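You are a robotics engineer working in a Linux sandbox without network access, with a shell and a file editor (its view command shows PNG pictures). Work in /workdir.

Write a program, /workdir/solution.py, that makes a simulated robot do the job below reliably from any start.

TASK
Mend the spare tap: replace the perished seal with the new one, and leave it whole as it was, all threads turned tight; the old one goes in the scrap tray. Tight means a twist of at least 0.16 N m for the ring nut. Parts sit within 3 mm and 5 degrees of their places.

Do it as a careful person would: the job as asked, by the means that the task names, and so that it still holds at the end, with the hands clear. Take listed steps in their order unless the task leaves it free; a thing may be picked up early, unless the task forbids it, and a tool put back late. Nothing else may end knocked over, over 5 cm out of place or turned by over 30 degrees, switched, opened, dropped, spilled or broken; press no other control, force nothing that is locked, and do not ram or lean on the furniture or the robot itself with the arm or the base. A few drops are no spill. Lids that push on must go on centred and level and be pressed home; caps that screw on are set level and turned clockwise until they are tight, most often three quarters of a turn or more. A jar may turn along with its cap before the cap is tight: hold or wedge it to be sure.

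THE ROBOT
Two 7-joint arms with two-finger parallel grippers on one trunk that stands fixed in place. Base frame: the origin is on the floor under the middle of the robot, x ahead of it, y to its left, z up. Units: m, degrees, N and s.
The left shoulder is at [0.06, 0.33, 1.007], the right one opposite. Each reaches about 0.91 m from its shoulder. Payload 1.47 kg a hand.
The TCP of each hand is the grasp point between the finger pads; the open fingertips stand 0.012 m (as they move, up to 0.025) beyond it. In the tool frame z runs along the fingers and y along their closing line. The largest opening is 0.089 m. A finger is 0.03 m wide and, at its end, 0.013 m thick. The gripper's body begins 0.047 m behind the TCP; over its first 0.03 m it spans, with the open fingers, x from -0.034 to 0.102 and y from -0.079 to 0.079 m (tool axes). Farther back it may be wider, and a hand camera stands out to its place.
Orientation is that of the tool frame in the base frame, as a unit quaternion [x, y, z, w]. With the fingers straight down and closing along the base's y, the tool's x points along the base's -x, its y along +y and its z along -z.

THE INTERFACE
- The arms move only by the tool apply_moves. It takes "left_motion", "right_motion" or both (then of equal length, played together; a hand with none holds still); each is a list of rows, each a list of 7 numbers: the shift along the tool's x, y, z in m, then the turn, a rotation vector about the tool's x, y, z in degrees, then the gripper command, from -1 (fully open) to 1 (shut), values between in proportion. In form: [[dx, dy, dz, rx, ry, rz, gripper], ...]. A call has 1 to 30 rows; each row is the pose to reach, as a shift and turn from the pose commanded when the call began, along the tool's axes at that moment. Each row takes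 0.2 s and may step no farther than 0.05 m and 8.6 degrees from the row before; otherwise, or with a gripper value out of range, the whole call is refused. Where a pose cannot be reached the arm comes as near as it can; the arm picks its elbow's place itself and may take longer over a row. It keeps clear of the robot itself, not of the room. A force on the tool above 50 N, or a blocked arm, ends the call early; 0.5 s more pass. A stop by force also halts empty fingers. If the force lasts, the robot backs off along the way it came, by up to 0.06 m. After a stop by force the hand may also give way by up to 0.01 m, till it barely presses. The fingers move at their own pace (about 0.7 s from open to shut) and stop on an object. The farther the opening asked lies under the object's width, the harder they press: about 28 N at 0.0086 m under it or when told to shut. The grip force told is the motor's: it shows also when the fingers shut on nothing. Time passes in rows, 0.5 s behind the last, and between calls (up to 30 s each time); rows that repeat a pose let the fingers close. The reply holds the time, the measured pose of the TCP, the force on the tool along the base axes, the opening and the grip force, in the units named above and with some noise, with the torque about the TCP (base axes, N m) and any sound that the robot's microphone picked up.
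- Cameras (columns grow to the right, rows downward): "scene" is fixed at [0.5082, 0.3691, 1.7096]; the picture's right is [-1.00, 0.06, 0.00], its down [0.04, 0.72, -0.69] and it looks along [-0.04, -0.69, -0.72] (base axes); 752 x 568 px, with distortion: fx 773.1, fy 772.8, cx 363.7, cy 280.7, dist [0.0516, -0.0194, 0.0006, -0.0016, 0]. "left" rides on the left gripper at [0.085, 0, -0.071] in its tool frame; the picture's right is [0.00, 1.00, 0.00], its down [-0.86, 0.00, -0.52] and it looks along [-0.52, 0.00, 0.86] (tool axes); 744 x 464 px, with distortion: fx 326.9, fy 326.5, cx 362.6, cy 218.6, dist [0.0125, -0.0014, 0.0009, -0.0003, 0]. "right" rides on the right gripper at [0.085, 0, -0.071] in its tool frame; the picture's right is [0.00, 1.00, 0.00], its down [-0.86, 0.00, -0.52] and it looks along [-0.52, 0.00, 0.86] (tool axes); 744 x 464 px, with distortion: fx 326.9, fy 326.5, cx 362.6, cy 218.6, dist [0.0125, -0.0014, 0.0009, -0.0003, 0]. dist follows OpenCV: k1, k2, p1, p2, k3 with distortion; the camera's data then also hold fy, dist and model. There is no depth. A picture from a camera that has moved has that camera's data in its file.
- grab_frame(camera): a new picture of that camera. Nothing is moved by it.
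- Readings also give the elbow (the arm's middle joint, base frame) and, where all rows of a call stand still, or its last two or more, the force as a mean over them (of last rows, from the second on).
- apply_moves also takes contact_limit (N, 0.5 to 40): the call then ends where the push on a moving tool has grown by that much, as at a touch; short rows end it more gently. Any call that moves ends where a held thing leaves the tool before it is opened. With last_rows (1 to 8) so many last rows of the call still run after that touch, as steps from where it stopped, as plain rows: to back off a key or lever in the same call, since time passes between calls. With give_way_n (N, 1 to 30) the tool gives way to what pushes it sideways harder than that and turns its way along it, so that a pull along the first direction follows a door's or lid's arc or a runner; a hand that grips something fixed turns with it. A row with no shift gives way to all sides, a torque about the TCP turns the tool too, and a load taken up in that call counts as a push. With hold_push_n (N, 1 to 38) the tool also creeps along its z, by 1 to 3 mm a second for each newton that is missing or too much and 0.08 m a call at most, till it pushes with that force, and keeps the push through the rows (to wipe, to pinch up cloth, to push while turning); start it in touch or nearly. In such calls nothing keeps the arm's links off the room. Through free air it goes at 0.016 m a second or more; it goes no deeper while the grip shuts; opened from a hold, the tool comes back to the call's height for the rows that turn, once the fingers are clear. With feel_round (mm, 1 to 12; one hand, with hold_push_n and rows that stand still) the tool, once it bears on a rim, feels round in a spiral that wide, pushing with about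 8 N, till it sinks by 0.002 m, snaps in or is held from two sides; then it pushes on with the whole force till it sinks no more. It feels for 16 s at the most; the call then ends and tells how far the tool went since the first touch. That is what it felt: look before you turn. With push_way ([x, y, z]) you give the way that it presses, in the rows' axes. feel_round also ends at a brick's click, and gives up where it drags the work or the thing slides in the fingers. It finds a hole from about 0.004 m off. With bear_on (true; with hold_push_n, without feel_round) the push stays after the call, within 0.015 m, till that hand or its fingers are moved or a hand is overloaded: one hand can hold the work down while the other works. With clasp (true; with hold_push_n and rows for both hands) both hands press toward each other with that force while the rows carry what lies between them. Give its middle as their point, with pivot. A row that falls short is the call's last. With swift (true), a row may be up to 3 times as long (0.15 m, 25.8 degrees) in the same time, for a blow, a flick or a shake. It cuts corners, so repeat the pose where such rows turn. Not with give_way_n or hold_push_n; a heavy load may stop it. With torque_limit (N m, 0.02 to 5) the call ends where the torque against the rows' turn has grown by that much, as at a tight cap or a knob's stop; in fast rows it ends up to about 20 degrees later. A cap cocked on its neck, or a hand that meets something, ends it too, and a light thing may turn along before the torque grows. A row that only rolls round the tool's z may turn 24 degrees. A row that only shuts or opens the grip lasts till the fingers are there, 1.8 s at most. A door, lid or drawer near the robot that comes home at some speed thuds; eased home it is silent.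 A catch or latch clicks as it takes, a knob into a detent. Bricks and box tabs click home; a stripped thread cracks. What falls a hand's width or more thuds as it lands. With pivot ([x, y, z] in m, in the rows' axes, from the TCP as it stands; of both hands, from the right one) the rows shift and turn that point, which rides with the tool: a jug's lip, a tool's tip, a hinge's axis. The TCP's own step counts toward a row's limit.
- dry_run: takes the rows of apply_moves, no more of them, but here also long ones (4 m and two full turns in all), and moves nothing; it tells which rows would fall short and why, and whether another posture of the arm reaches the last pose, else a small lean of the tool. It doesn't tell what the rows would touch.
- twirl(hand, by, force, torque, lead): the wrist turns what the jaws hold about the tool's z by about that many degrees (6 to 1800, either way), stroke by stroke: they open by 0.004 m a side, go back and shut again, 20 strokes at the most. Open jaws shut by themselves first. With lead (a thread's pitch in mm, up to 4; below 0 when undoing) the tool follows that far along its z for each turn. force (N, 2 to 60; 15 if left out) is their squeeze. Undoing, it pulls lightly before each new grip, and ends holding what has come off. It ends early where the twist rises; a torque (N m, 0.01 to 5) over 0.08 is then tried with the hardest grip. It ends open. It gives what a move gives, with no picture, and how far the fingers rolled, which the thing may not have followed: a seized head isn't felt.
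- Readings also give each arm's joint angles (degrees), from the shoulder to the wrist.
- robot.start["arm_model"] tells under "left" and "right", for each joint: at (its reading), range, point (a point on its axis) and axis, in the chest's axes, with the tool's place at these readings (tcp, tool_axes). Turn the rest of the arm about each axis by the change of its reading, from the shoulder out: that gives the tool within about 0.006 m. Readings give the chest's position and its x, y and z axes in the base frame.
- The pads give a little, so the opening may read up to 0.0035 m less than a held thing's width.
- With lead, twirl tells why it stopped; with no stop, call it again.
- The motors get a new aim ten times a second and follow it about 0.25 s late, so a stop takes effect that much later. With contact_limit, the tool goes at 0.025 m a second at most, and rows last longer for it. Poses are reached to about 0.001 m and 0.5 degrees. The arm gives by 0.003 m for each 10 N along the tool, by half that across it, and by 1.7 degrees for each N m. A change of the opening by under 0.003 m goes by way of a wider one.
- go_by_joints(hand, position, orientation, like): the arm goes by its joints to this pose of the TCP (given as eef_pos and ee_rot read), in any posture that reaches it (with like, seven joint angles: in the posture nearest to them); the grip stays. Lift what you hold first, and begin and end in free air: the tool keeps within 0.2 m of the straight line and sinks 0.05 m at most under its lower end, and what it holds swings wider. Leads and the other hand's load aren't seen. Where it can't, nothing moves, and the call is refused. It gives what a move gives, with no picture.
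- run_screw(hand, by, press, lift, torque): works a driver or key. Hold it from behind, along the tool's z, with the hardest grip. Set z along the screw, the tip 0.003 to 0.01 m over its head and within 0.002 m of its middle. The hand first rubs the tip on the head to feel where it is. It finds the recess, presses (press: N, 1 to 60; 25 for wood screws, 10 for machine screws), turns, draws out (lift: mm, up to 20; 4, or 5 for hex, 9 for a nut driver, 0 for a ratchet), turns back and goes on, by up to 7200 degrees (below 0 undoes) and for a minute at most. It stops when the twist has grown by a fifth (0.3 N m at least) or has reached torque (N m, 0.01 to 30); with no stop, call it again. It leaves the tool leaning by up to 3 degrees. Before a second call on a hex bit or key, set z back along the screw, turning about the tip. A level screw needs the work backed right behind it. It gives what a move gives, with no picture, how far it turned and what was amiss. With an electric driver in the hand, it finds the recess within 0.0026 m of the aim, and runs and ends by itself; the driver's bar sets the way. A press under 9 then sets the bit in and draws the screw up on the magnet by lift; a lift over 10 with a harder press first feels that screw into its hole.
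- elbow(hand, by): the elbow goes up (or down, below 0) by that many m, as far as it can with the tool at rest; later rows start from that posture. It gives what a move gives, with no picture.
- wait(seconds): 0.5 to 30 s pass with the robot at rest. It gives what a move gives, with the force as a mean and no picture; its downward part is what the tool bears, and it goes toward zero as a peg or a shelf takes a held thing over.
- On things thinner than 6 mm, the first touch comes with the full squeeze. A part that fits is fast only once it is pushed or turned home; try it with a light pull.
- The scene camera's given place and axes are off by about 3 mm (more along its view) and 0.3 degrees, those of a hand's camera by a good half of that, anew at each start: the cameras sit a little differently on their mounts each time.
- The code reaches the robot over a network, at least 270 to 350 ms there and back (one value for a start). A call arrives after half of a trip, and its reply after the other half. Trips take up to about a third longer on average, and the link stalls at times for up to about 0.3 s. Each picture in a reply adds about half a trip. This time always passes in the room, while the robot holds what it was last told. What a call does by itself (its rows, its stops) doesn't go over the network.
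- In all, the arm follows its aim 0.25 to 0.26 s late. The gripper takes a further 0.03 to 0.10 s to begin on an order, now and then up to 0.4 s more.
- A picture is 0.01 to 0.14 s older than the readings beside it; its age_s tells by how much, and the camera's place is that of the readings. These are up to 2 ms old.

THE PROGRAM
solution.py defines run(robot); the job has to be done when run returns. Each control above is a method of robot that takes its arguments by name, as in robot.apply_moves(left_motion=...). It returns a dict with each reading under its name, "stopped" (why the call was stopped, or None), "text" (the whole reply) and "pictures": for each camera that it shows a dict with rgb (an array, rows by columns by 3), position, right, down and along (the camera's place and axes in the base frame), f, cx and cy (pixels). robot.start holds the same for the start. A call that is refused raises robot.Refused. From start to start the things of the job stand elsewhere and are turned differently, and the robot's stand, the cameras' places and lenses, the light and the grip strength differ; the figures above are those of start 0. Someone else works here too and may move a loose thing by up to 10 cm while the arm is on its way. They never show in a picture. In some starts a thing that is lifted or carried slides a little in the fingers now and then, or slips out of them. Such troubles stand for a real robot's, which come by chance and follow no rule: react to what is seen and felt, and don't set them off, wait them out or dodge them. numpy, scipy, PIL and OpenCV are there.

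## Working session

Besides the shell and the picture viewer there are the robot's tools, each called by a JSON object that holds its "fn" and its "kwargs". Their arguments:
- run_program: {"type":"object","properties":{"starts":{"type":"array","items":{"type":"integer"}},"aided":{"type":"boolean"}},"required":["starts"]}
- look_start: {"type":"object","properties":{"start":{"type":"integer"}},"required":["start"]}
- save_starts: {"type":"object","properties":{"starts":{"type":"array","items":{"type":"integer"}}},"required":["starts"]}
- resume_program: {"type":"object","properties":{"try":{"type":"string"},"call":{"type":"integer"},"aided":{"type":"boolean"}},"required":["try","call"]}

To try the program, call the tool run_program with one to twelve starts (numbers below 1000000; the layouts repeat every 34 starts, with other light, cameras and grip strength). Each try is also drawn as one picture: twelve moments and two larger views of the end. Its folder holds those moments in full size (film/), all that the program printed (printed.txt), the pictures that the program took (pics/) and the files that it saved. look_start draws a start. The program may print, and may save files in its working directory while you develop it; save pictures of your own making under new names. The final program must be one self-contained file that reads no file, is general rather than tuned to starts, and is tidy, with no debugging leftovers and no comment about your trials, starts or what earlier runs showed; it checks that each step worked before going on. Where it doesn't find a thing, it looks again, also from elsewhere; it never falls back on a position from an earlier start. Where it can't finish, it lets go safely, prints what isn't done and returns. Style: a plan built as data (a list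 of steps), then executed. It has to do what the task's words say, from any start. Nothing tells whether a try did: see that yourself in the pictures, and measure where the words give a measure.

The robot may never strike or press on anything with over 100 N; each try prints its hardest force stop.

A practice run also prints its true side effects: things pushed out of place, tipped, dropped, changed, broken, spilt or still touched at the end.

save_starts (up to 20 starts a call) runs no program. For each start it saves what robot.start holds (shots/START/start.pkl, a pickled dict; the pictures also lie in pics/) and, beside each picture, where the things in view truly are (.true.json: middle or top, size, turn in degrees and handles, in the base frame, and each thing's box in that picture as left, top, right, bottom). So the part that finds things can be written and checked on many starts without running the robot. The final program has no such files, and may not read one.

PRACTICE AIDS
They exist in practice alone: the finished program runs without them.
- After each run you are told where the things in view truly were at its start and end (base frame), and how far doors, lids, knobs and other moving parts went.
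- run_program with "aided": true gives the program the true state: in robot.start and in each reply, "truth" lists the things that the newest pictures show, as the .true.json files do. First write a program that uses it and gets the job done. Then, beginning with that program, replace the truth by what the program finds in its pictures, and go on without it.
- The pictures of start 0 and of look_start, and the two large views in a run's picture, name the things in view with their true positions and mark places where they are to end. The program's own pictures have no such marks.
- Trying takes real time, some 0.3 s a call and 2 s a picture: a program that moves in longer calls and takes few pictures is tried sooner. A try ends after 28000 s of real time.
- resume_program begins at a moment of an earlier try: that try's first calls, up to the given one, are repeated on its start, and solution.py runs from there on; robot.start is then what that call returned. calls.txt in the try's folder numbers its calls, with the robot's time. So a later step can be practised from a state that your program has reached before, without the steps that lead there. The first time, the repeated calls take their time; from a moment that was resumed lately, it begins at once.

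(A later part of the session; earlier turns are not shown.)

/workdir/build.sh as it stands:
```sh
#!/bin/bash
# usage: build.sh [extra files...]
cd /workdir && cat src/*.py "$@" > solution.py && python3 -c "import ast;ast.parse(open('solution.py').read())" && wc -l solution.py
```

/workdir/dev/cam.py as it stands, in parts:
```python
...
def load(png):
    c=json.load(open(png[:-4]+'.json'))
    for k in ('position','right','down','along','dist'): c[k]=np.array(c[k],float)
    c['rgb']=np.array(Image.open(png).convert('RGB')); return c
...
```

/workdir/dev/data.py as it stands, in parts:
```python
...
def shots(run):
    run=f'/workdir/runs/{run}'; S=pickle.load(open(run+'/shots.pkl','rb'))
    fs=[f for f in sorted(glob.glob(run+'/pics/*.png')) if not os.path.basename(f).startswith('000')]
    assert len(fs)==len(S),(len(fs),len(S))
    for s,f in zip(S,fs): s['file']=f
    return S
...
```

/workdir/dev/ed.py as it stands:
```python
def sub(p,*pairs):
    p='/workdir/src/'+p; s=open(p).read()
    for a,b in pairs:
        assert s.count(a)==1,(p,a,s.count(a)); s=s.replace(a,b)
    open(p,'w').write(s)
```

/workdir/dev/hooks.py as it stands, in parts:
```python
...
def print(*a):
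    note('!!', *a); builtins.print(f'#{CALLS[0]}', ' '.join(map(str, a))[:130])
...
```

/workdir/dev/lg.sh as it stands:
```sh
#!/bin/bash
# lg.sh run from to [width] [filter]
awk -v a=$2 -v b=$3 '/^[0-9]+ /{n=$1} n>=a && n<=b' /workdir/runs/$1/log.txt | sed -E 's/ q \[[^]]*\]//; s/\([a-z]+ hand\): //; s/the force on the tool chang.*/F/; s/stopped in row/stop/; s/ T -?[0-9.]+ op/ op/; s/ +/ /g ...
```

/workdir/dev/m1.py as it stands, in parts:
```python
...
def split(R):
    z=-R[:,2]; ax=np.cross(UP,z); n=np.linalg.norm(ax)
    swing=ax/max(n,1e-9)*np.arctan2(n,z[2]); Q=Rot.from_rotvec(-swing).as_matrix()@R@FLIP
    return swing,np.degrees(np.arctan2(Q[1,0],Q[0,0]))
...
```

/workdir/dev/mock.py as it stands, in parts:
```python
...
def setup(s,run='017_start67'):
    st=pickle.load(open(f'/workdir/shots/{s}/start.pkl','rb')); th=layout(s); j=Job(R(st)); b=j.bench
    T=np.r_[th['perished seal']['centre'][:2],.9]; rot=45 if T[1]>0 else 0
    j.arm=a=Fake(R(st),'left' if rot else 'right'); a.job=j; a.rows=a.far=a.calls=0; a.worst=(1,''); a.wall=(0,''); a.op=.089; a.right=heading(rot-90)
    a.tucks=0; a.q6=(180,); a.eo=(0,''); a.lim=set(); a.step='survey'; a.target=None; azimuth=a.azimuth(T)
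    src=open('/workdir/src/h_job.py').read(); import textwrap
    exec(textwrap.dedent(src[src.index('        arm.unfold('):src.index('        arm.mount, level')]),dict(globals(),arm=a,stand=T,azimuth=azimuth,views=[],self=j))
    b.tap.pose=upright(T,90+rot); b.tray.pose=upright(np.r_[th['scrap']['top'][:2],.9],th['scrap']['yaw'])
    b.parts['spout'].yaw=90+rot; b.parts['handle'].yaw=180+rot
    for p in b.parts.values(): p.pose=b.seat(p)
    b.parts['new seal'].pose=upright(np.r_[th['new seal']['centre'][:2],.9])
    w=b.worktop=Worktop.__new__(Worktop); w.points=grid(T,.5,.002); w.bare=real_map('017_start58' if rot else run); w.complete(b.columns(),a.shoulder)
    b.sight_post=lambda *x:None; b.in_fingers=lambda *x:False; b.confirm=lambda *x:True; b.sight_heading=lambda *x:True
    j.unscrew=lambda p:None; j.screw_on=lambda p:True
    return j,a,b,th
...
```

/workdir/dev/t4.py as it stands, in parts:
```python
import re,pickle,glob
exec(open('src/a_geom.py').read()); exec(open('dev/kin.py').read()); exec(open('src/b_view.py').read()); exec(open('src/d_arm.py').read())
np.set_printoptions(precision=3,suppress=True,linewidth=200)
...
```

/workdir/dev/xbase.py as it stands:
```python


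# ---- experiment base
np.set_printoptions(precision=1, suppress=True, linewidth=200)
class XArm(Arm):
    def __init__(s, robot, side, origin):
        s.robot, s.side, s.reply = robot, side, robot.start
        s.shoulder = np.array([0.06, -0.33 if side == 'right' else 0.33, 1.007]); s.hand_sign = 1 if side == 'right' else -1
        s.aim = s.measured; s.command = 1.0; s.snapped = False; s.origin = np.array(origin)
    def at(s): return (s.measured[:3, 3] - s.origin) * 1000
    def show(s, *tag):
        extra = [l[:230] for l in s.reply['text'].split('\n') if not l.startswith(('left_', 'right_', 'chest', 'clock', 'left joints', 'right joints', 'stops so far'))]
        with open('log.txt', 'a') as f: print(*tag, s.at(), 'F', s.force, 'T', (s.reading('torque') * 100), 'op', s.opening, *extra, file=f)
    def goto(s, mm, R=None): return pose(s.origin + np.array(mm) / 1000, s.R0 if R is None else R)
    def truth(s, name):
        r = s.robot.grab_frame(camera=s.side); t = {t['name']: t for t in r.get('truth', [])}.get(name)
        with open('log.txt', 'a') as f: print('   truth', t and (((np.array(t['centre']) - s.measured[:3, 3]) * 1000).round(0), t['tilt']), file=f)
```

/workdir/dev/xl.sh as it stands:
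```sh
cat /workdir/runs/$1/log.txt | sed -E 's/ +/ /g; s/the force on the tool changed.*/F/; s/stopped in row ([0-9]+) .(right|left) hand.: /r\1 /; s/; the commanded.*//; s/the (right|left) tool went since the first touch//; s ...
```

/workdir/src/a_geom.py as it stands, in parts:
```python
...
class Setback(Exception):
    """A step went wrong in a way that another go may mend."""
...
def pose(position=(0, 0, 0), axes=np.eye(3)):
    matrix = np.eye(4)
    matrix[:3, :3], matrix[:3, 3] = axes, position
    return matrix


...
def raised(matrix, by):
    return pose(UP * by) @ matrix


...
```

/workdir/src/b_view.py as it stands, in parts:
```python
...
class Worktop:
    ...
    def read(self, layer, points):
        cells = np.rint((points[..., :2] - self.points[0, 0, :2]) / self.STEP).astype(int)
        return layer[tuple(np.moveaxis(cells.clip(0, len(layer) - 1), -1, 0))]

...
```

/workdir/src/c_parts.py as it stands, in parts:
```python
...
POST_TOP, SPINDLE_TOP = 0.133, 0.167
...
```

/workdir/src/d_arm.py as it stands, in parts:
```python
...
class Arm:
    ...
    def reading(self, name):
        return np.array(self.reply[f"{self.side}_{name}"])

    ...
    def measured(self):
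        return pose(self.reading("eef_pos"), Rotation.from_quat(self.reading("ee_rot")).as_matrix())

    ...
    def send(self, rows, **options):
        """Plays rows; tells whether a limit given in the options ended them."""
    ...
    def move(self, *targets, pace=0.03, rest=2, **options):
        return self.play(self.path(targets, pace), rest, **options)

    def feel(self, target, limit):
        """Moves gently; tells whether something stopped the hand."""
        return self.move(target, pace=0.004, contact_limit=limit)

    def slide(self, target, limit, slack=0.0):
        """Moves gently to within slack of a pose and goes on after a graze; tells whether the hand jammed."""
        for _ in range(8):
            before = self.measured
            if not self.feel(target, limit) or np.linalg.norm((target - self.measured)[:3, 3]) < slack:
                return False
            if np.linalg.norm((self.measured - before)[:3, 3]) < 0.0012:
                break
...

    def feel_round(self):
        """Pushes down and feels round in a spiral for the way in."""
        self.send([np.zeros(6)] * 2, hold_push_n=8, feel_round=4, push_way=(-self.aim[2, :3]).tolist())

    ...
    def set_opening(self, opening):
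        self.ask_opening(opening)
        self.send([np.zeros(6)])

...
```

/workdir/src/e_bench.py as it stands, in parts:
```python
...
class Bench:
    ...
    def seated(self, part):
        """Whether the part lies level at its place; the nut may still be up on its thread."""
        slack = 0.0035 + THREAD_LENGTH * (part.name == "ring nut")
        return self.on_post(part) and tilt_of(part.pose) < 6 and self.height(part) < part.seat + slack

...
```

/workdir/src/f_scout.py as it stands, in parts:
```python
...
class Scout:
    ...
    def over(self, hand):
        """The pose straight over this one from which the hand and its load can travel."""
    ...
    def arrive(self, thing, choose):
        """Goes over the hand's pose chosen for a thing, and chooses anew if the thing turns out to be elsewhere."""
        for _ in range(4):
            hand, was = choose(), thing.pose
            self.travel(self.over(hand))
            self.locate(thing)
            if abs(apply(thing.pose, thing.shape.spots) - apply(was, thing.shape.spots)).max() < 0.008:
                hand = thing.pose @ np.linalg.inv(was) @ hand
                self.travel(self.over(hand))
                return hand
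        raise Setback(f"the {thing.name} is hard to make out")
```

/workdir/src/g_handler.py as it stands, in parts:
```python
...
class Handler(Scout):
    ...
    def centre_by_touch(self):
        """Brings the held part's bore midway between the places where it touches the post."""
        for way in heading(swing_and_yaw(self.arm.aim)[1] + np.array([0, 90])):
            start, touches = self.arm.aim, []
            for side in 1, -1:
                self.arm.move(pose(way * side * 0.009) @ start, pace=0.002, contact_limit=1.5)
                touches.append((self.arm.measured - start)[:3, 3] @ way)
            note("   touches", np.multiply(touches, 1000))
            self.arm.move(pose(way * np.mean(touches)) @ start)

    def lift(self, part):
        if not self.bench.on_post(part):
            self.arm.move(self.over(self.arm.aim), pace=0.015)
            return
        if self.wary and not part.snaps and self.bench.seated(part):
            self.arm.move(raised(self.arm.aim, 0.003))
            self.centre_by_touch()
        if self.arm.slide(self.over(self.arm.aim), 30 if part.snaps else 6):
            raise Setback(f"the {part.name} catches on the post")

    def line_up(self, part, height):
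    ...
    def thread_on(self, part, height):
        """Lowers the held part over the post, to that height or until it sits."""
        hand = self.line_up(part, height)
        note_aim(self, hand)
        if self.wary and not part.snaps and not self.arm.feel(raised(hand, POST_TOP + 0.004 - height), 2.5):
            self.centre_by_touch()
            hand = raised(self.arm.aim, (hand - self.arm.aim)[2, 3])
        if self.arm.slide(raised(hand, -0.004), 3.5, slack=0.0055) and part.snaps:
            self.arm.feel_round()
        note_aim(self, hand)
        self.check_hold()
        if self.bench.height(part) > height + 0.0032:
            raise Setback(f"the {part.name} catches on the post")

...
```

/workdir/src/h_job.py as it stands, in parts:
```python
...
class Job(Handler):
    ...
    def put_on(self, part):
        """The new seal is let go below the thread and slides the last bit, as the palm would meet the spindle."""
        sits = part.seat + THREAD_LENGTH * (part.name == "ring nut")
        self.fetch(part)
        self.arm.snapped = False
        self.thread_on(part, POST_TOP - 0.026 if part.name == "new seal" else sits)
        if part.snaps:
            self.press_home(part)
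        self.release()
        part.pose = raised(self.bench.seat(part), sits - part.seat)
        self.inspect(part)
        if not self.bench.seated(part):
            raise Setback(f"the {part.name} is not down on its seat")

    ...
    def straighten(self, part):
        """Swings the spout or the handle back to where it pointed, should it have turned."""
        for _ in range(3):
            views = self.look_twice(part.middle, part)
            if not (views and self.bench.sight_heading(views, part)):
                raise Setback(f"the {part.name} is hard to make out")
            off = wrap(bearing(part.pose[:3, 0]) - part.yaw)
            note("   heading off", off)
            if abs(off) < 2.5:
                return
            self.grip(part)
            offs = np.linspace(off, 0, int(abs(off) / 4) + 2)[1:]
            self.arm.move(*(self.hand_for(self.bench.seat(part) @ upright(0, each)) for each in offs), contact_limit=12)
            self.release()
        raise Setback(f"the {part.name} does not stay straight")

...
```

```bash
cd /workdir; python3 - <<'E'
exec(open('dev/ed.py').read())
sub('d_arm.py',
('''    def feel(self, target, limit):
        """Moves gently; tells whether something stopped the hand."""
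        return self.move(target, pace=0.004, contact_limit=limit)

    def slide(self, target, limit, slack=0.0):
        """Moves gently to within slack of a pose and goes on after a graze; tells whether the hand jammed."""
        for _ in range(8):
            before = self.measured
            if not self.feel(target, limit) or np.linalg.norm((target - self.measured)[:3, 3]) < slack:
                return False
''','''    def feel(self, target, limit, pace=0.004):
        """Moves gently; tells whether something stopped the hand."""
        return self.move(target, pace=pace, contact_limit=limit)

    def slide(self, target, limit):
        """Moves gently and goes on after a graze; tells whether the hand jammed."""
        for _ in range(8):
            before = self.measured
            if not self.feel(target, limit, 0.003):
                return False
'''),
('''    def feel_round(self):
        """Pushes down and feels round in a spiral for the way in."""
        self.send([np.zeros(6)] * 2, hold_push_n=8,''','''    def feel_round(self, push):
        """Feels round in a spiral for the way in, and pushes on downwards."""
        self.send([np.zeros(6)] * 2, hold_push_n=push,'''))
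sub('g_handler.py',
('''                self.arm.move(pose(way * side * 0.009) @ start, pace=0.002, contact_limit=1.5)
''','''                self.arm.feel(pose(way * side * 0.006) @ start, 1.5, 0.001)
'''),
('''        if self.wary and not part.snaps and self.bench.seated(part):
            self.arm.move(raised(self.arm.aim, 0.003))
            self.centre_by_touch()
        if self.arm.slide(self.over(self.arm.aim), 30 if part.snaps else 6):
            raise Setback(f"the {part.name} catches on the post")
''','''        for _ in range(3):
            if not self.arm.slide(self.over(self.arm.aim), 30 if part.snaps else 5):
                return
            self.arm.feel(raised(self.arm.aim, -0.003), 3, 0.001)
            self.centre_by_touch()
        raise Setback(f"the {part.name} catches on the post")
'''),
('''        """Lowers the held part over the post, to that height or until it sits."""
''','''        """Lowers the held part over the post to that height; where it catches, the hand feels for the way."""
'''),
('''        if self.wary and not part.snaps and not self.arm.feel(raised(hand, POST_TOP + 0.004 - height), 2.5):
            self.centre_by_touch()
            hand = raised(self.arm.aim, (hand - self.arm.aim)[2, 3])
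        if self.arm.slide(raised(hand, -0.004), 3.5, slack=0.0055) and part.snaps:
            self.arm.feel_round()
''','''        for _ in range(4):
            self.arm.feel(raised(hand, -0.004), 3, 0.002)
            short = (self.arm.measured - hand)[2, 3]
            if short < 0.0032:
                break
            self.arm.feel_round(8 if part.snaps else 4)
            hand = raised(self.arm.aim, (hand - self.arm.aim)[2, 3])
            if (self.arm.aim - hand)[2, 3] > short - 0.0015:
                break
'''))
sub('h_job.py',('POST_TOP - 0.026 if','POST_TOP - 0.0295 if'))
E
dev/lg.sh 029_start172 28 50 150; grep -E "^(38|240) " runs/029_start172/log.txt | cut -c1-300
```

```text
28 1 [0.5366 -0.3684 0.9261] y0 l0 F [-0.2 -0.2 0.] op 0.0521
29 6 [0.5374 -0.3685 1.001] y0 l0 F [-0.1 -0.1 0.4] op 0.0521
30 p8 sight handle [0.5375 -0.3686 0.9006] t0 y0.5 [0.65 0.99 1. 1.05] err [0.5 -0.3 -0.] T0
STEP take the shroud off 0
31 13 [0.4404 -0.1587 1.0962] y30 l0 F [0.3 0.4 -0.1] op 0.0738
32 p9 post [0.6 -0.5] [0.5 0.88 0.56] err [-0.2 -0.1]
33 4 [0.4404 -0.1599 1.0962] y30 l0 F [-0.2 0. 0.] op 0.0738
34 15 c [0.439 -0.1601 1.0446] y30 l0 F [-0.2 0.2 -0.2] op 0.0738
35 1 [0.4392 -0.1604 1.0448] y30 l0 F [-0.1 -0.1 0.1] op 0.0552
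36 17 c [0.4392 -0.16 1.1001] y30 l0 F [-0.1 -0. 0.] op 0.0552 heard: pop
37 p10 sight shroud [0.4399 -0.1599 1.0748] t0 y-0.0 [0.54 0.85 1. 0.88] err [-0.1 0.1 -0.7] T0
 hold shroud [-0. 0.2 -1.] [0. -0. 0.] False
38 19 [0.413 0.0286 1.0683] y-20 l1 F [-0.5 0.5 -0.8] op 0.0 stop 15 the held thing left the tool; the comm
!! Setback (take the shroud off): stop 15 the held thing left the tool; the commanded pose is now the measured one
STEP take the shroud off 1
39 1 [0.4135 0.0271 1.0686] y-20 l1 F [0. -0. 0.1] op 0.0702 heard: thud
40 4 [0.4139 0.0272 1.1048] y-20 l1 F [0.2 -0. 0.5] op 0.0702
41 p11 sight shroud None
42 0 hpol [0.4134 0.0278 1.1045] y-20 l1 F [-0.8 0.5 -0.8] op 0.0702
43 0 hpol [0.4131 0.0284 1.1051] y-20 l1 F [-0.2 -0.1 0.5] op 0.0702
44 12 [0.3804 -0.0316 1.1084] y30 l25 F [-0.2 -0.2 -0.4] op 0.0702
45 9 [0.3601 -0.0656 1.0607] y60 l40 F [0.2 -0.1 0.1] op 0.0702
46 p12
47 7 [0.3889 -0.0151 1.1099] y60 l20 F [0. 0.2 -0.3] op 0.0702
48 p13 sight shroud [0.4776 0.0691 0.927] t90 y51.6 [0.11 0.59 1. 0.34] err [186.5 157.7 912.] T180
49 16 [0.2688 -0.0659 1.0487] y120 l40 F [-0.3 -0.2 -0.1] op 0.0702
50 p14
38 [125] 19  [0.413  0.0286 1.0683] y-20 l1 F [-0.5  0.5 -0.8] T 0.01 op 0.0 q [18  6 30 94 -3 82 67] stopped in row 15 (right hand): the held thing left the tool; the comm
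240 [857] 7  [ 0.5431 -0.5666  1.0073] y-91 l51 F [0.7 0.4 2.1] T -0.03 op 0.071 q [-18   4   8 117 -60  62 114] stopped in row 3 (right hand): the held thing left the tool; the comma
```

View /workdir/runs/029_start172/film.png

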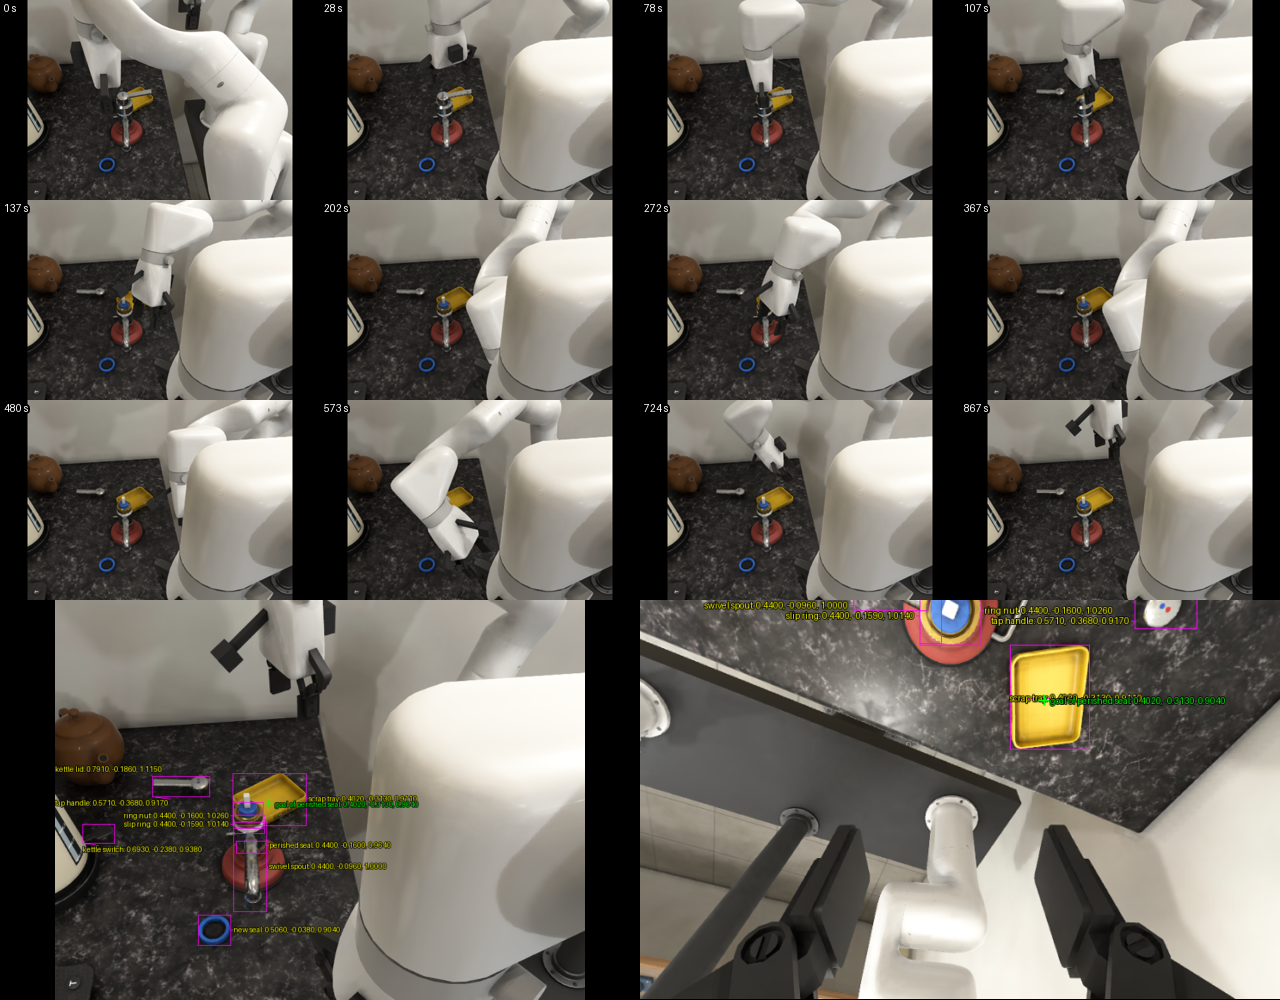

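```bash
cd /workdir; for d in runs/*; do [ -f $d/log.txt ] && grep -H -B0 "held thing left the tool" $d/log.txt | grep -v "^runs[^:]*:!!" | grep -v "feel up" | sed -E 's/runs.//; s/.log.txt//; s/ F .*op/ op/; s/q \[[^]]*\]//; s/\(.*//' | cut -c1-140; done; echo; grep -l STEP runs/*/log.txt | wc -l; for d in $(grep -l "STEP take the handle" runs/*/log.txt); do echo -n "$(dirname $d | cut -c6-):$(grep -c '^   hold' $d) "; done; echo; grep -H "   hold" runs/*/log.txt | python3 -c "
import sys,re
last={}
for l in sys.stdin:
    v=[float(x) for x in re.findall(r'-?\d+\.\d*',l.split('hold')[1])]
    if max(map(abs,v[:3]))>2.5 or max(map(abs,v[3:6]))>3: print(re.sub(r' +',' ',l.strip().replace('runs/','').replace('/log.txt:   hold','')))
" | cut -c1-100 | head -50
```

```text
014_start58:24 [62] 18  [0.573  0.4122 1.049 ] y-61 l0 opped in row 13 
--
020_start141:48 [201] 24  [ 0.6149 -0.2716  1.0084] y-38 l61 opped in row 24 
--
022_start149:208 [680] 4  [ 0.4136 -0.2302  0.9521] y30 l1 opped in row 4 
029_start171:107 [296] 21  [0.4147 0.149  1.0266] y90 l1 opped in row 21 
--
029_start171:250 [640] 9  [0.5045 0.0423 1.0156] y1 l7 opped in row 7 
029_start172:38 [125] 19  [0.413  0.0286 1.0683] y-20 l1 opped in row 15 
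--
029_start172:240 [857] 7  [ 0.5431 -0.5666  1.0073] y-91 l51 opped in row 3 

27
017_start100:10 017_start58:28 017_start67:11 018_start101:25 018_start108:7 018_start134:20 019_start139:25 019_start142:18 019_start160:20 020_start141:3 020_start143:8 021_start145:2 021_start147:24 022_start149:24 022_start150:33 029_start171:36 029_start172:2 
017_start58 spout [-2.6 -0. 5.1] [-0.5 -4.4 -0.4] False
017_start58 spout [-2.6 -0. 5.1] [-0.5 -4.4 -0.6] False
017_start58 spout [-2.6 -0. 5.1] [-0.5 -4.4 -0.4] False
017_start58 spout [-2.4 0. 6. ] [-0.5 -4.4 -0.5] False
017_start58 spout [-2.4 -0. 6. ] [-0.5 -4.4 -0.5] False
018_start101 slip ring [-2.3 1. 1.2] [-0.3 -4.2 0. ] False
018_start101 slip ring [-2.5 1. 1.3] [-0.3 -4.2 0. ] False
018_start101 handle [-5.1 1.1 2.4] [ 1.6 -7.9 -0.8] False
018_start101 handle [ 5.9 -0.6 10.6] [1. 8.8 0.7] True
018_start101 handle [ 5.9 -0.9 10.6] [1. 8.8 0.9] True
019_start160 handle [ 0.9 0.4 -0.7] [-0. -0. -4.] False
019_start160 handle [ 0.9 0.4 -0.7] [ 0. -0. -4.] False
019_start160 handle [ 0.9 0.5 -0.7] [ 0. -0. -4.] False
020_start143 old seal [-1.3 0.4 4.6] [-0.6 -3.9 -0. ] False
022_start149 shroud [0. 0.4 8.1] [ 0.4 -0.6 0. ] True
022_start150 new seal [-1.9 0.2 0.7] [-0.1 -4.1 0. ] False
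022_start150 new seal [-2.1 0.3 0.8] [ 0. -4.5 -0. ] False
022_start150 new seal [-2.1 0.3 0.9] [-0. -4.5 -0. ] False
022_start150 new seal [-1.8 0.1 0.8] [ 0.1 -4.7 -0. ] False
022_start150 new seal [-2. 0.3 1. ] [-0.7 -4.9 0. ] True
022_start150 new seal [-0.8 0.3 -5.1] [-0. 0. 0.] False
022_start150 new seal [-1.4 0.3 -4.4] [ 0. -0. -0.] False
022_start150 new seal [-0.5 0.6 4. ] [-7.9 6.3 -0. ] False
022_start150 new seal [-0.5 0.5 4.6] [-5.6 5.8 -0. ] False
029_start171 spout [-1.9 -0.2 4.6] [ 1.3 -5.3 -0.9] False
029_start171 spout [-1.2 0. 4.7] [ 1.1 -4.2 -0.3] False
029_start171 spout [-1.8 0.4 4.8] [ 0.5 -5.2 -0.3] False
029_start171 handle [ 3.8 0.1 -1.4] [-0.3 6. -0.4] False
```

```bash
cd /workdir; dev/lg.sh 029_start171 105 118 150; dev/lg.sh 029_start171 190 199 150;  dev/lg.sh 029_start171 246 253 150; dev/lg.sh 029_start171 503 509 150
```

```text
105 19 c [0.4904 -0.0608 1.0983] y60 l0 F [-0.1 -0.1 -0.] op 0.0475
106 p16 sight slip ring [0.4911 -0.0601 1.0746] t0 y0.0 [0.56 0.97 1. 0.94] err [1.1 -0.1 -0.4] T1
 hold slip ring [0.9 0.3 -1.2] [-0. -0. -0.] False
107 21 [0.4147 0.149 1.0266] y90 l1 F [-0.1 0.1 0.1] op 0.0002 heard: thud stop 21 the held thing left the tool; the comm
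!! Setback (take the slip ring off): stop 21 the held thing left the tool; the commanded pose is now the measured one
STEP take the slip ring off 1
108 1 [0.4147 0.149 1.0266] y90 l1 F [0.2 0.2 0.2] op 0.0623
109 3 [0.4149 0.1491 1.0425] y90 l1 F [-0.2 0. 0.2] op 0.0623
110 p17 sight slip ring None
111 12 [0.359 0.0536 1.0483] y60 l40 F [-0.1 -0.1 -0.1] op 0.0623
112 p18
113 10 [0.4141 0.0979 1.0777] y90 l20 F [-0.1 0.2 0.2] op 0.0623
114 p19 sight slip ring [0.4162 0.1461 0.8998] t0 y0.0 [0.8 0.98 1. 1.19] err [0.2 0.1 -0.2] T0
115 18 [0.4163 0.146 1.0249] y-0 l0 F [-0.1 0.1 -0.4] op 0.0667
116 p20 sight slip ring [0.4162 0.1455 0.9] t0 y0.0 [0.76 0.9 1. 1.12] err [0.2 -0.5 -0.] T0
117 4 [0.4173 0.1459 1.0259] y-0 l0 F [0.1 -0. -0.1] op 0.0667
118 2 [0.4149 0.1465 0.9691] y0 l0 F [-0.1 -0.9 0.8] op 0.0667
190 p34 sight spout [0.5621 0.044 0.9016] t7 y-179.3 [0.59 0.8 1. 0.91] err [-0.9 -1.7 -1.3] T7
STEP again on spout 0
191 4 [0.5019 0.043 1.0354] y1 l7 F [-0.1 -0.1 0.3] op 0.0386
192 p35 sight spout [0.5625 0.0442 0.9019] t7 y-179.0 [0.59 0.8 1. 0.91] err [-0.6 -1.9 -1.1] T7
193 4 [0.503 0.0429 1.0354] y1 l7 F [-0. 0.1 0.1] op 0.0386
194 2 [0.503 0.0436 0.9834] y1 l7 F [0.8 1.1 0.1] op 0.0386
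195 14 c [0.5029 0.0437 0.9391] y1 l7 F [0.4 -0.2 0.1] op 0.0386
196 1 [0.5028 0.0439 0.9394] y1 l7 F [0.2 0.5 0.4] op 0.021
197 9 [0.5022 0.0446 1.035] y1 l7 F [-0.2 -0.2 -0.1] op 0.0001 heard: thud
!! Setback (again on spout): the spout slipped out of the fingers
STEP again on spout 1
198 1 [0.5022 0.0445 1.0348] y1 l7 F [-0. -0.1 -0.1] op 0.0348
199 5 [0.5022 0.0444 1.083] y1 l7 F [0. -0.4 0.2] op 0.0348
246 4 [0.5034 0.044 1.0345] y1 l7 F [0. 0.2 0.] op 0.0386
247 2 [0.5042 0.0433 0.9844] y1 l7 F [-0.3 -0.5 0.6] op 0.0386
248 14 c [0.5044 0.043 0.9397] y1 l7 F [-0. -0.1 -0.3] op 0.0386
249 1 [0.5043 0.0433 0.94] y1 l7 F [-0. 0.5 -0.1] op 0.0209
250 9 [0.5045 0.0423 1.0156] y1 l7 F [-0.8 0.2 0.8] op 0.0 stop 7 the held thing left the tool; the comma
!! Setback (again on spout): stop 7 the held thing left the tool; the commanded pose is now the measured one
STEP again on spout 1
251 1 [0.5043 0.0424 1.0139] y1 l7 F [-0.2 -0.1 0.] op 0.0349
252 5 [0.5047 0.0427 1.062] y1 l7 F [-0.2 0.1 0.3] op 0.0349
253 p47 sight spout None
503 5 [0.491 -0.0609 1.1024] y180 l6 F [0.2 0.4 -0.4] op 0.0381
INDUCED aim [0.5913 1.0755 0.]
504 3 [0.4916 -0.059 1.102] y180 l6 F [-0.3 -0.1 -1.] op 0.0381
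 aim [0.3 -0.2 23.5]
505 9 c [0.4908 -0.0586 1.0951] y180 l6 F [0.8 0.2 0.] op 0.0381 stop 4 F
506 8 c [0.4908 -0.0586 1.0951] y180 l6 F [-1.7 0.2 0.1] op 0.0381 stop 2 F
507 2 hfp [0.4877 -0.0595 1.0855] y-180 l6 F [-1. -1.1 5.3] op 0.0381 the right tool went since the first touch: [-0.0029, -0.0009, -0.0096] stop 2 it
 aim [-3.6 -0.7 7.]
!! Setback (put the handle back): the handle catches on the post
STEP put the handle back 1
508 7 c [0.4876 -0.0595 1.102] y-180 l6 F [0.2 -0. -0.9] op 0.0381
509 p92 sight handle [0.4893 -0.0595 1.0748] t6 y179.1 [0.42 0.8 1. 0.74] err [-0.3 0.2 0.6] T10
 hold handle [1.2 0.2 -0.6] [-0. 0. 1.] False
```

```bash
cd /workdir; dev/lg.sh 029_start172 40 243 150 "sight shroud \[|STEP|!!" | cut -c1-110; dev/lg.sh 029_start172 233 243 150; sed -n '/^class Worktop/,$p' src/bb_shape.py src/b_view.py | head -90
```

```text
48 p13 sight shroud [0.4776 0.0691 0.927] t90 y51.6 [0.11 0.59 1. 0.34] err [186.5 157.7 912.] T180
53 p15 sight shroud [0.2669 0.1552 0.9305] t92 y89.9 [0.66 1. 0.84 1.06] err [-27.6 234.2 914.9] T180
55 p16 sight shroud [0.2755 0.1602 0.9307] t92 y87.2 [0.09 0.01 1. 0.04] err [-19. 239.9 915.1] T180
60 p18 sight shroud [0.2797 0.1715 0.9265] t80 y97.7 [0.4 1. 1. 0.8] err [-14.5 248.7 914.2] T180
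62 p19 sight shroud [0.2842 0.1634 0.9265] t80 y97.6 [0.12 0.01 1. 0.05] err [-9.9 240.7 914.2] T180
66 p21 sight shroud [0.2527 0.2908 0.9264] t90 y-63.2 [0.2 1. 1. 0.6] err [-12.5 376.8 911.4] T180
71 p23 sight shroud [0.2702 0.0516 0.9264] t90 y77.5 [0.21 0.78 1. 0.52] err [-23.9 134. 911.4] T180
75 p25 sight shroud [0.5557 0.152 0.9262] t90 y89.1 [0.13 0.92 1. 0.5] err [261.2 231.3 911.2] T180
79 p27 sight shroud [0.3764 -0.0441 0.9266] t90 y-172.0 [0.08 0.78 0.99 0.39] err [99.5 19.5 911.6] T180
86 p29 sight shroud [0.2733 -0.254 0.9246] t82 y86.3 [0.3 0.66 1. 0.57] err [-21. -174.9 911.7] T180
90 p31 sight shroud [0.7593 -0.1527 0.9265] t90 y74.9 [0.08 0.94 1. 0.46] err [465.3 -69.6 911.5] T180
94 p33 sight shroud [0.393 -0.2706 0.9269] t90 y20.1 [0.25 0.46 0.78 0.43] err [108.7 -177.1 911.9] T180
!! Setback (take the shroud off): the shroud is nowhere to be seen
STEP take the shroud off 6
97 p34 sight shroud [0.2797 0.1735 0.9265] t80 y97.7 [0. 0. 0. 0.] err [-14.5 250.7 914.2] T180
102 p36 sight shroud [0.278 0.1832 0.9252] t75 y91.1 [0.35 1. 1. 0.75] err [-16. 262.2 914.3] T180
104 p37 sight shroud [0.2808 0.1921 0.925] t75 y89.8 [0.13 0.24 1. 0.2] err [-13.2 271.5 914.] T180
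108 p39 sight shroud [0.2775 0.1942 0.9242] t75 y91.5 [0.47 1. 1. 0.87] err [-16.5 273.2 913.3] T180
110 p40 sight shroud [0.2812 0.1889 0.9242] t75 y91.9 [0.18 0. 1. 0.07] err [-12.8 267.7 913.3] T180
115 p42 sight shroud [0.2784 0.0793 0.9233] t73 y90.5 [0.37 0.91 1. 0.73] err [-15.5 158.3 912.8] T180
117 p43 sight shroud [0.2766 0.0762 0.9232] t73 y91.9 [0.14 0.28 1. 0.24] err [-17.3 154.9 912.7] T180
129 p45 sight shroud [0.275 -0.0662 0.9296] t81 y89.5 [0.38 0.7 1. 0.66] err [-19.3 12.8 917.] T180
135 p46 sight shroud [0.2786 -0.0583 0.9296] t81 y87.6 [0.2 0.02 1. 0.09] err [-15.7 21.3 917.1] T180
143 p48 sight shroud [0.2662 0.01 0.9272] t90 y-90.8 [0.28 0.32 1. 0.41] err [2.7 88.8 912.2] T180
147 p50 sight shroud [0.2602 0.1326 0.9367] t101 y-89.1 [0.42 0.9 1. 0.78] err [-3.6 211.4 918.7] T180
!! Setback (take the shroud off): the shroud is hard to make out
STEP take the shroud off 7
150 p51 sight shroud [0.2606 0.1324 0.9362] t101 y-88.9 [0.41 0.9 1. 0.77] err [-3.2 211.3 918.1] T180
152 p52 sight shroud [0.2589 0.1407 0.9361] t101 y-88.0 [0.03 0.15 1. 0.06] err [-4.9 219.8 918.] T180
156 p54 sight shroud [0.2848 0.1147 0.9247] t73 y92.3 [0.43 0.53 1. 0.64] err [-9.1 193.5 914.2] T180
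158 p55 sight shroud [0.2879 0.1091 0.9248] t73 y90.9 [0.11 0.03 1. 0.06] err [-6. 188.2 914.2] T180
162 p57 sight shroud [0.2835 0.1187 0.9288] t81 y97.4 [0.3 0.93 1. 0.67] err [-10.7 196. 916.3] T180
167 p59 sight shroud [0.2755 -0.0205 0.9274] t80 y90.4 [0.32 0.64 1. 0.58] err [-18.8 58.5 915.2] T180
171 p61 sight shroud [0.3471 0.0369 0.9266] t90 y-115.1 [0.1 0.97 0.9 0.49] err [82.1 109.3 911.6] T180
180 p63 sight shroud [0.5136 0.0008 0.9262] t90 y-92.8 [0.1 0.63 1. 0.36] err [250.1 79. 911.2] T180
192 p65 sight shroud [0.2744 -0.3172 0.9265] t81 y91.1 [0.35 0.69 1. 0.62] err [-19.9 -238.2 914.] T180
195 p66 sight shroud [0.2863 -0.3121 0.9266] t81 y86.2 [0.18 0.42 1. 0.34] err [-8. -231.8 914.] T180
202 p68 sight shroud [0.2768 -0.4012 0.9243] t76 y91.3 [0.44 0.96 1. 0.83] err [-17.2 -322.2 913.] T180
205 p69 sight shroud [0.2821 -0.3956 0.9246] t76 y88.9 [0.17 0.15 1. 0.16] err [-11.9 -315.9 913.3] T180
211 p71 sight shroud [0.2666 -0.4861 0.9266] t90 y90.3 [0.29 0.93 0.92 0.66] err [-27.9 -407.2 911.6] T180
223 p73 sight shroud [0.2675 -0.2154 0.9278] t92 y90.1 [0.31 0.52 1. 0.52] err [-27. -136.4 912.3] T180
227 p75 sight shroud [0.37 -0.4479 0.9269] t90 y8.0 [0.15 0.72 1. 0.44] err [88.8 -353.6 911.9] T180
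232 p77 sight shroud [0.5519 -0.5931 0.9235] t73 y178.8 [0.42 0.98 1. 0.81] err [272.9 -529. 913.] T180
!! Setback (take the shroud off): the shroud is hard to make out
STEP take the shroud off 8
235 p78 sight shroud [0.5448 -0.597 0.9235] t73 y178.9 [0.35 1. 1. 0.75] err [265.8 -532.8 913.] T180
!! Setback (take the shroud off): the arm fell short
STEP take the shroud off 9
239 p79 sight shroud [0.5549 -0.5991 0.9236] t73 y179.1 [0.19 1. 1. 0.59] err [275.9 -535. 913.] T180
!! Setback (take the shroud off): stop 3 the held thing left the tool; the commanded pose is now the measured 
STEP let go safely 0
!! Not done: take the shroud off; undo the ring nut; take the slip ring off; take the spout off; again on spou
233 1 [0.4062 -0.5076 1.0489] y-60 l40 F [0.2 -0.3 -0.] op 0.07
234 3 [0.4062 -0.5075 1.0489] y-60 l40 F [0. -0.1 -0.1] op 0.07
235 p78 sight shroud [0.5448 -0.597 0.9235] t73 y178.9 [0.35 1. 1. 0.75] err [265.8 -532.8 913.] T180
236 12 [0.5436 -0.5791 1.0028] y-93 l59 F [-17.8 31. 1.2] op 0.0798
!! Setback (take the shroud off): the arm fell short
STEP take the shroud off 9
237 1 [0.543 -0.5782 1.0032] y-93 l59 F [-16.5 31.8 1.7] op 0.0768
238 3 [0.543 -0.5782 1.0032] y-93 l59 F [-15.8 31.4 0.2] op 0.0768
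239 p79 sight shroud [0.5549 -0.5991 0.9236] t73 y179.1 [0.19 1. 1. 0.59] err [275.9 -535. 913.] T180
240 7 [0.5431 -0.5666 1.0073] y-91 l51 F [0.7 0.4 2.1] op 0.071 stop 3 the held thing left the tool; the comma
!! Setback (take the shroud off): stop 3 the held thing left the tool; the commanded pose is now the measured one
STEP let go safely 0
241 1 [0.5419 -0.5682 1.0045] y-91 l51 F [-0.2 0.2 0.] op 0.071
242 3 [0.5419 -0.5682 1.0045] y-91 l51 F [-0.2 -0. -0.] op 0.071
243 27 [0.3612 -0.1966 1.2179] y24 l0 F [-0.3 -0. 0.2] op 0.071
!! Not done: take the shroud off; undo the ring nut; take the slip ring off; take the spout off; again on spout; again off spout; again on spout; agai
class Worktop:
    """A map of the bare worktop: the places whose grain two views agree on."""

    STEP = 0.002

    def __init__(self, views, centre):
        self.points = grid(centre, 0.5, self.STEP)
        grains = [view.texture(self.points) for view in views]
        pairs = list(combinations(range(len(views)), 2))
        agreement = np.array([likeness(grains[a], grains[b]) for a, b in pairs])
        means = np.array([(grains[a] + grains[b]) / 2 for a, b in pairs])
        self.grain = np.take_along_axis(means, agreement.argmax(0)[None], 0)[0]
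        bare = ndimage.binary_closing(agreement.max(0) > 0.65, iterations=3)
        self.bare = ndimage.binary_opening(bare, iterations=5)
        self.margin = self.headroom = None

    def read(self, layer, points):
        cells = np.rint((points[..., :2] - self.points[0, 0, :2]) / self.STEP).astype(int)
        return layer[tuple(np.moveaxis(cells.clip(0, len(layer) - 1), -1, 0))]

    def complete(self, columns, shoulder):
        """Counts in what known things hide; the air before the worktop's edge is free for the hand."""
        hid = np.zeros_like(self.bare)
        for x, y, radius, _ in columns:
            hid |= np.hypot(self.points[..., 0] - x, self.points[..., 1] - y) < radius + 0.03
        pieces, _ = ndimage.label(ndimage.binary_closing(self.bare | ndimage.binary_fill_holes(hid), iterations=5))
        middle = len(pieces) // 2
        known = pieces == pieces[middle, middle]
        outward = (self.points - shoulder) * [1, 1, 0]
        distance = np.linalg.norm(outward, axis=-1)
        before = np.any([self.read(known, shoulder + outward * k) for k in np.arange(1, 4, 0.15)], 0)
        free = known | (before & (distance < distance[middle, middle]))
        self.margin, self.headroom = (self.depth(area) for area in (known, free))

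    def depth(self, area):
        """How far each place lies inside an area; negative outside."""
        return (ndimage.distance_transform_edt(area) - ndimage.distance_transform_edt(~area)) * self.STEP
```

```bash
cd /workdir; for r in 020_start141 020_start143 021_start145 021_start147 022_start149; do echo == $r; awk '/^[0-9]+ \[/{last=$0} /^STEP/{step=$0} /INDUCED drop/{print step; print last; f=1} f&&/sight/&&/err/{ if ($0 ~ /T[0-9]/) {print; f=0}}' runs/$r/log.txt | sed -E 's/ F .*//; s/ +/ /g' | cut -c1-130; grep -m1 "post" runs/$r/log.txt >/dev/null; python3 - <<E
import pickle
S=pickle.load(open('runs/$r/shots.pkl','rb')); print('tap',S[-1]['poses']['tap'][:2,3].round(3))
E
done; dev/lg.sh 022_start149 200 214 130
```

```text
== 020_start141
STEP take the handle off 0
23 [85] 14 [ 0.5763 -0.1942 1.0756] y100 l0
 sight handle [ 0.4755 -0.2338 0.9275] t175 y-139.4 [0.64 0.96 1. 1.02] err [ 0.8 -0.7 1.7] T175
tap [ 0.54 -0.06]
== 020_start143
STEP put the old seal in the scrap tray 0
139 [372] 16 [ 0.5897 -0.2563 1.0337] y30 l40
 sight old seal [ 0.5953 -0.3048 0.9051] t3 y-0.0 [0.6 0.73 1. 0.9 ] err [-0.7 0.4 1.1] T180
STEP fit the new seal 0
176 [461] 24 [ 0.5356 -0.1232 1.1 ] y30 l0
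 sight new seal [ 0.5901 -0.1107 0.9583] t0 y0.0 [0.55 0. 0.6 0.21] err [455.1 33.3 912.3] T0
tap [ 0.589 -0.11 ]
== 021_start145
STEP drill handle 0
37 [115] 10 [ 0.6582 -0.2586 1.075 ] y91 l45
 sight handle [ 0.5169 -0.2484 0.9202] t90 y-8.5 [0.29 0.68 1. 0.56] err [-218.3 212. 3.9] T175
tap [ 0.54 -0.16]
== 021_start147
STEP drill spout 0
137 [352] 9 [0.54 0.0459 1.0922] y-3 l46
 sight spout [0.5889 0.1284 0.9026] t7 y-159.5 [0.59 0.9 1. 0.95] err [-0.8 0.9 -0.2] T7
STEP drill spout 0
172 [457] 6 [0.5383 0.0461 1.0678] y-0 l51
 sight spout [0.6258 0.117 0.9437] t172 y-163.1 [0.49 0.92 1. 0.86] err [-0.8 0.3 -0.8] T172
tap [ 0.539 -0.06 ]
== 022_start149
STEP drill handle 0
38 [120] 6 [ 0.6078 -0.1319 0.9594] y12 l58
 sight handle [ 0.6193 -0.1573 0.9083] t22 y33.3 [0.59 0.96 1. 0.97] err [-0.6 0. 1.1] T21
STEP drill handle 0
73 [224] 3 [ 0.6074 -0.1329 1.0954] y88 l0
 sight handle [ 0.6418 -0.2023 0.9179] t90 y-51.3 [0.56 0.96 1. 0.95] err [-0. 0.1 -1.5] T90
STEP drill handle 0
132 [416] 4 [ 0.6077 -0.1334 0.9606] y1 l58
 sight handle [ 0.6107 -0.1632 0.908 ] t21 y4.7 [0.53 0.91 1. 0.9 ] err [-0.9 -0.2 1.2] T21
STEP drill shroud 0
349 [1034] 5 [ 0.415 -0.2296 0.9576] y-44 l59
 sight shroud [ 0.3587 -0.1745 0.9301] t180 y180.0 [0.56 0.95 1. 0.94] err [-0.3 0.5 -0.4] T180
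STEP drill shroud 0
503 [1428] 3 [ 0.4153 -0.2287 1.0952] y15 l0
 sight shroud [ 0.4144 -0.23 0.9003] t0 y0.0 [0.57 0.96 1. 0.95] err [-0.6 0. 0.8] T0
tap [ 0.49 -0.11]
200 p45 post [0.9 -0.8] [0.48 0.87 0.56] err [-0. -0.3]
201 4 [0.4901 -0.1095 1.096] y30 l0 F [0.2 -0.2 -0.1] op 0.074
202 15 c [0.4905 -0.1109 1.0454] y30 l0 F [-0. -0.1 0.] op 0.074
203 1 [0.4903 -0.1102 1.0459] y30 l0 F [0. 0.4 0.2] op 0.055 heard: pop
204 17 c [0.4904 -0.1107 1.102] y30 l0 F [0.4 0.4 -0.2] op 0.0551
205 p46 sight shroud [0.4903 -0.111 1.0665] t1 y0.0 [0.53 0.9 1. 0.89] err [0.5 -0. -0.] T1
 hold shroud [0. 0.4 8.1] [0.4 -0.6 0.] True
206 3 [0.4903 -0.1107 1.11] y30 l0 F [-0.1 -0.3 -0.2] op 0.0551
207 18 [0.4147 -0.2312 1.0138] y30 l0 F [-0.1 -0.4 -0.3] op 0.0551
208 4 [0.4136 -0.2302 0.9521] y30 l1 F [0.4 0.1 -0.7] op 0.0 stop 4 the held thing left the tool; the comma
!! Setback (take the shroud off): stop 4 the held thing left the tool; the commanded pose is now the measured one
STEP take the shroud off 1
209 1 [0.4136 -0.2303 0.9522] y30 l1 F [-0.1 0. -0.] op 0.0699
210 6 [0.4132 -0.2304 1.0138] y30 l1 F [-0.1 0.2 0.2] op 0.0699
211 p47 sight shroud [0.4173 -0.2303 0.9163] t0 y0.0 [0.09 0.23 1. 0.15] err [63.4 -117.3 16.8] T180
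212 0 hpol [0.4132 -0.2303 1.0128] y30 l1 F [-0.3 1.4 0.] op 0.0699
213 17 [0.3897 -0.184 1.0774] y-60 l20 F [-0.4 0.3 0.7] op 0.0699
214 p48
```

```bash
cd /workdir; cat > dev/x4.py <<'E'
SQUEEZE, LOW = None, 30
def run(robot):
    A = XArm(robot, 'right', [0.44, -0.16, 0.9 + 0.0248]); A.R0 = A.measured[:3, :3]
    A.show('start')
    if SQUEEZE:
        A.set_opening(0.056 - SQUEEZE); A.show('grip', A.reading('grasp_force'))
    try:
        A.move(A.goto([110, 0, 175]), A.goto([130, 0, LOW]), pace=0.02); A.show('down')
        for k in range(6):
            A.move(A.goto([130, -100, LOW]), A.goto([130, 40, LOW]), pace=0.02); A.show('to and fro')
    except Setback as e:
        A.show('LOST'); robot.wait(seconds=3)
    A.truth('tap shroud')
E
./build.sh dev/xbase.py dev/x4.py
```

```text
1770 solution.py
```

{"fn": "resume_program", "kwargs": {"try": "029_start172", "call": 37, "aided": true}}

```text
start 172: the program ran to its end; ended at 125 s after 3 calls; force stops 0; side effects: none; picture: runs/030_start172/film.png
truly, at the start (base frame, m): new seal middle [0.506, -0.038, 0.904], turned -44.0 degrees; swivel spout middle [0.44, -0.096, 1.0], turned -90.0 degrees; slip ring middle [0.44, -0.159, 1.014], turned -90.0 degrees; tap shroud middle [0.44, -0.16, 1.036], turned -90.0 degrees; tap handle middle [0.406, -0.16, 1.07], turned -90.0 degrees; perished seal middle [0.44, -0.16, 0.964], turned -90.0 degrees; scrap top [0.402, -0.313, 0.904], turned -148.0 degrees; kitchen scale tare button middle [0.694, 0.035, 0.919], slid to -0.0 (shut 0.0, open 0.002); kettle lid middle [0.791, -0.186, 1.115], turned to -0.0 degrees (shut 0.0, open 82.0); scrap tray middle [0.402, -0.313, 0.911], turned -148.0 degrees
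truly, at the end (base frame, m): new seal middle [0.506, -0.038, 0.904], turned -44.0 degrees; swivel spout middle [0.44, -0.096, 1.0], turned -90.0 degrees; slip ring middle [0.44, -0.159, 1.014], turned -90.0 degrees; ring nut middle [0.44, -0.16, 1.026], turned -90.0 degrees; tap shroud middle [0.462, -0.026, 0.92], turned -90.0 degrees; tap handle middle [0.57, -0.369, 0.917], turned 91.0 degrees; perished seal middle [0.44, -0.16, 0.964], turned -90.0 degrees; scrap top [0.402, -0.313, 0.904], turned -148.0 degrees; kettle switch middle [0.693, -0.238, 0.938], turned to 0.0 degrees (shut 0.0, open 14.0); kettle middle [0.79, -0.214, 1.014], turned -90.0 degrees; scrap tray middle [0.402, -0.313, 0.911], turned -148.0 degrees; kettle base middle [0.79, -0.182, 0.911], turned -90.0 degrees; kettle lid middle [0.791, -0.186, 1.115], turned to -0.0 degrees (shut 0.0, open 82.0); kitchen scale tare button middle [0.694, 0.035, 0.919], slid to -0.0 (shut 0.0, open 0.002); teapot middle [0.75, -0.45, 0.959], turned -60.0 degrees; kitchen scale middle [0.78, 0.09, 0.909], turned -90.0 degrees
truly, parts that move: kitchen scale tare button slides from 0 (shut) to 2 (open) mm: -0 at the start, -0 to -0 on the way, -0 at the end; kettle lid turns from 0 (shut) to 82 (open) degrees: -0 at the start, -0 to -0 on the way, -0 at the end; kettle switch turns from 0 (shut) to 14 (open) degrees: 0 at the start, 0 to 0 on the way, 0 at the end
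```

```bash
cd /workdir; dev/xl.sh 030_start172 | head -30
```

```text
start [-0.9 -0.4 175.5] F [0.1 -0.4 -0.7] T [2. 0. 1.] op 551 taken
LOST [122.3 0.3 85.7] F [0.3 1.2 -1.2] T [-1. 1. 3.] op  heard: thud r13 the held thing left the tool
 truth (([-100., 134., -90.]), 9)
```

```bash
cd /workdir; sed -i 's/^SQUEEZE, LOW = .*/SQUEEZE, LOW = 0.0035, 30/' dev/x4.py; ./build.sh dev/xbase.py dev/x4.py
```

```text
1770 solution.py
```

{"fn": "resume_program", "kwargs": {"try": "029_start172", "call": 37}}

```text
start 172: the program ran to its end; ended at 126 s after 4 calls; force stops 0; side effects: none; picture: runs/031_start172/film.png
truly, at the start (base frame, m): new seal middle [0.506, -0.038, 0.904], turned -44.0 degrees; swivel spout middle [0.44, -0.096, 1.0], turned -90.0 degrees; slip ring middle [0.44, -0.159, 1.014], turned -90.0 degrees; tap shroud middle [0.44, -0.16, 1.036], turned -90.0 degrees; tap handle middle [0.406, -0.16, 1.07], turned -90.0 degrees; perished seal middle [0.44, -0.16, 0.964], turned -90.0 degrees; scrap top [0.402, -0.313, 0.904], turned -148.0 degrees; kitchen scale tare button middle [0.694, 0.035, 0.919], slid to -0.0 (shut 0.0, open 0.002); kettle lid middle [0.791, -0.186, 1.115], turned to -0.0 degrees (shut 0.0, open 82.0); scrap tray middle [0.402, -0.313, 0.911], turned -148.0 degrees
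truly, at the end (base frame, m): new seal middle [0.506, -0.038, 0.904], turned -44.0 degrees; swivel spout middle [0.44, -0.096, 1.0], turned -90.0 degrees; slip ring middle [0.44, -0.159, 1.014], turned -90.0 degrees; ring nut middle [0.44, -0.16, 1.026], turned -90.0 degrees; tap shroud middle [0.601, -0.214, 0.915], turned -174.0 degrees; tap handle middle [0.57, -0.369, 0.917], turned 91.0 degrees; perished seal middle [0.44, -0.16, 0.964], turned -90.0 degrees; scrap top [0.402, -0.313, 0.904], turned -148.0 degrees; kettle switch middle [0.693, -0.238, 0.938], turned to 0.0 degrees (shut 0.0, open 14.0); kettle middle [0.79, -0.214, 1.014], turned -90.0 degrees; scrap tray middle [0.402, -0.313, 0.911], turned -148.0 degrees; kettle lid middle [0.791, -0.186, 1.115], turned to -0.0 degrees (shut 0.0, open 82.0); kettle base middle [0.79, -0.182, 0.911], turned -90.0 degrees; kitchen scale tare button middle [0.694, 0.035, 0.919], slid to -0.0 (shut 0.0, open 0.002); teapot middle [0.75, -0.45, 0.959], turned -60.0 degrees; kitchen scale middle [0.78, 0.09, 0.909], turned -90.0 degrees
truly, parts that move: kitchen scale tare button slides from 0 (shut) to 2 (open) mm: -0 at the start, -0 to -0 on the way, -0 at the end; kettle lid turns from 0 (shut) to 82 (open) degrees: -0 at the start, -0 to -0 on the way, -0 at the end; kettle switch turns from 0 (shut) to 14 (open) degrees: 0 at the start, 0 to 0 on the way, 0 at the end
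```

```bash
cd /workdir; dev/xl.sh 031_start172 | head -30
```

```text
start [-0.6 -0.5 175.6] F [-0.4 -0.6 -0.2] T [-2. 2. 0.] op 552 taken
grip 7.0 [-0.7 -0.6 175.5] F [0.2 -0.1 -0.2] T [3. 2. 0.] op 552
LOST [121.3 -0.1 87.1] F [0.2 -0.6 -1.3] T [-2. 4. 2.] op 524 heard: thud r13 the held thing left the tool
 truth None
```

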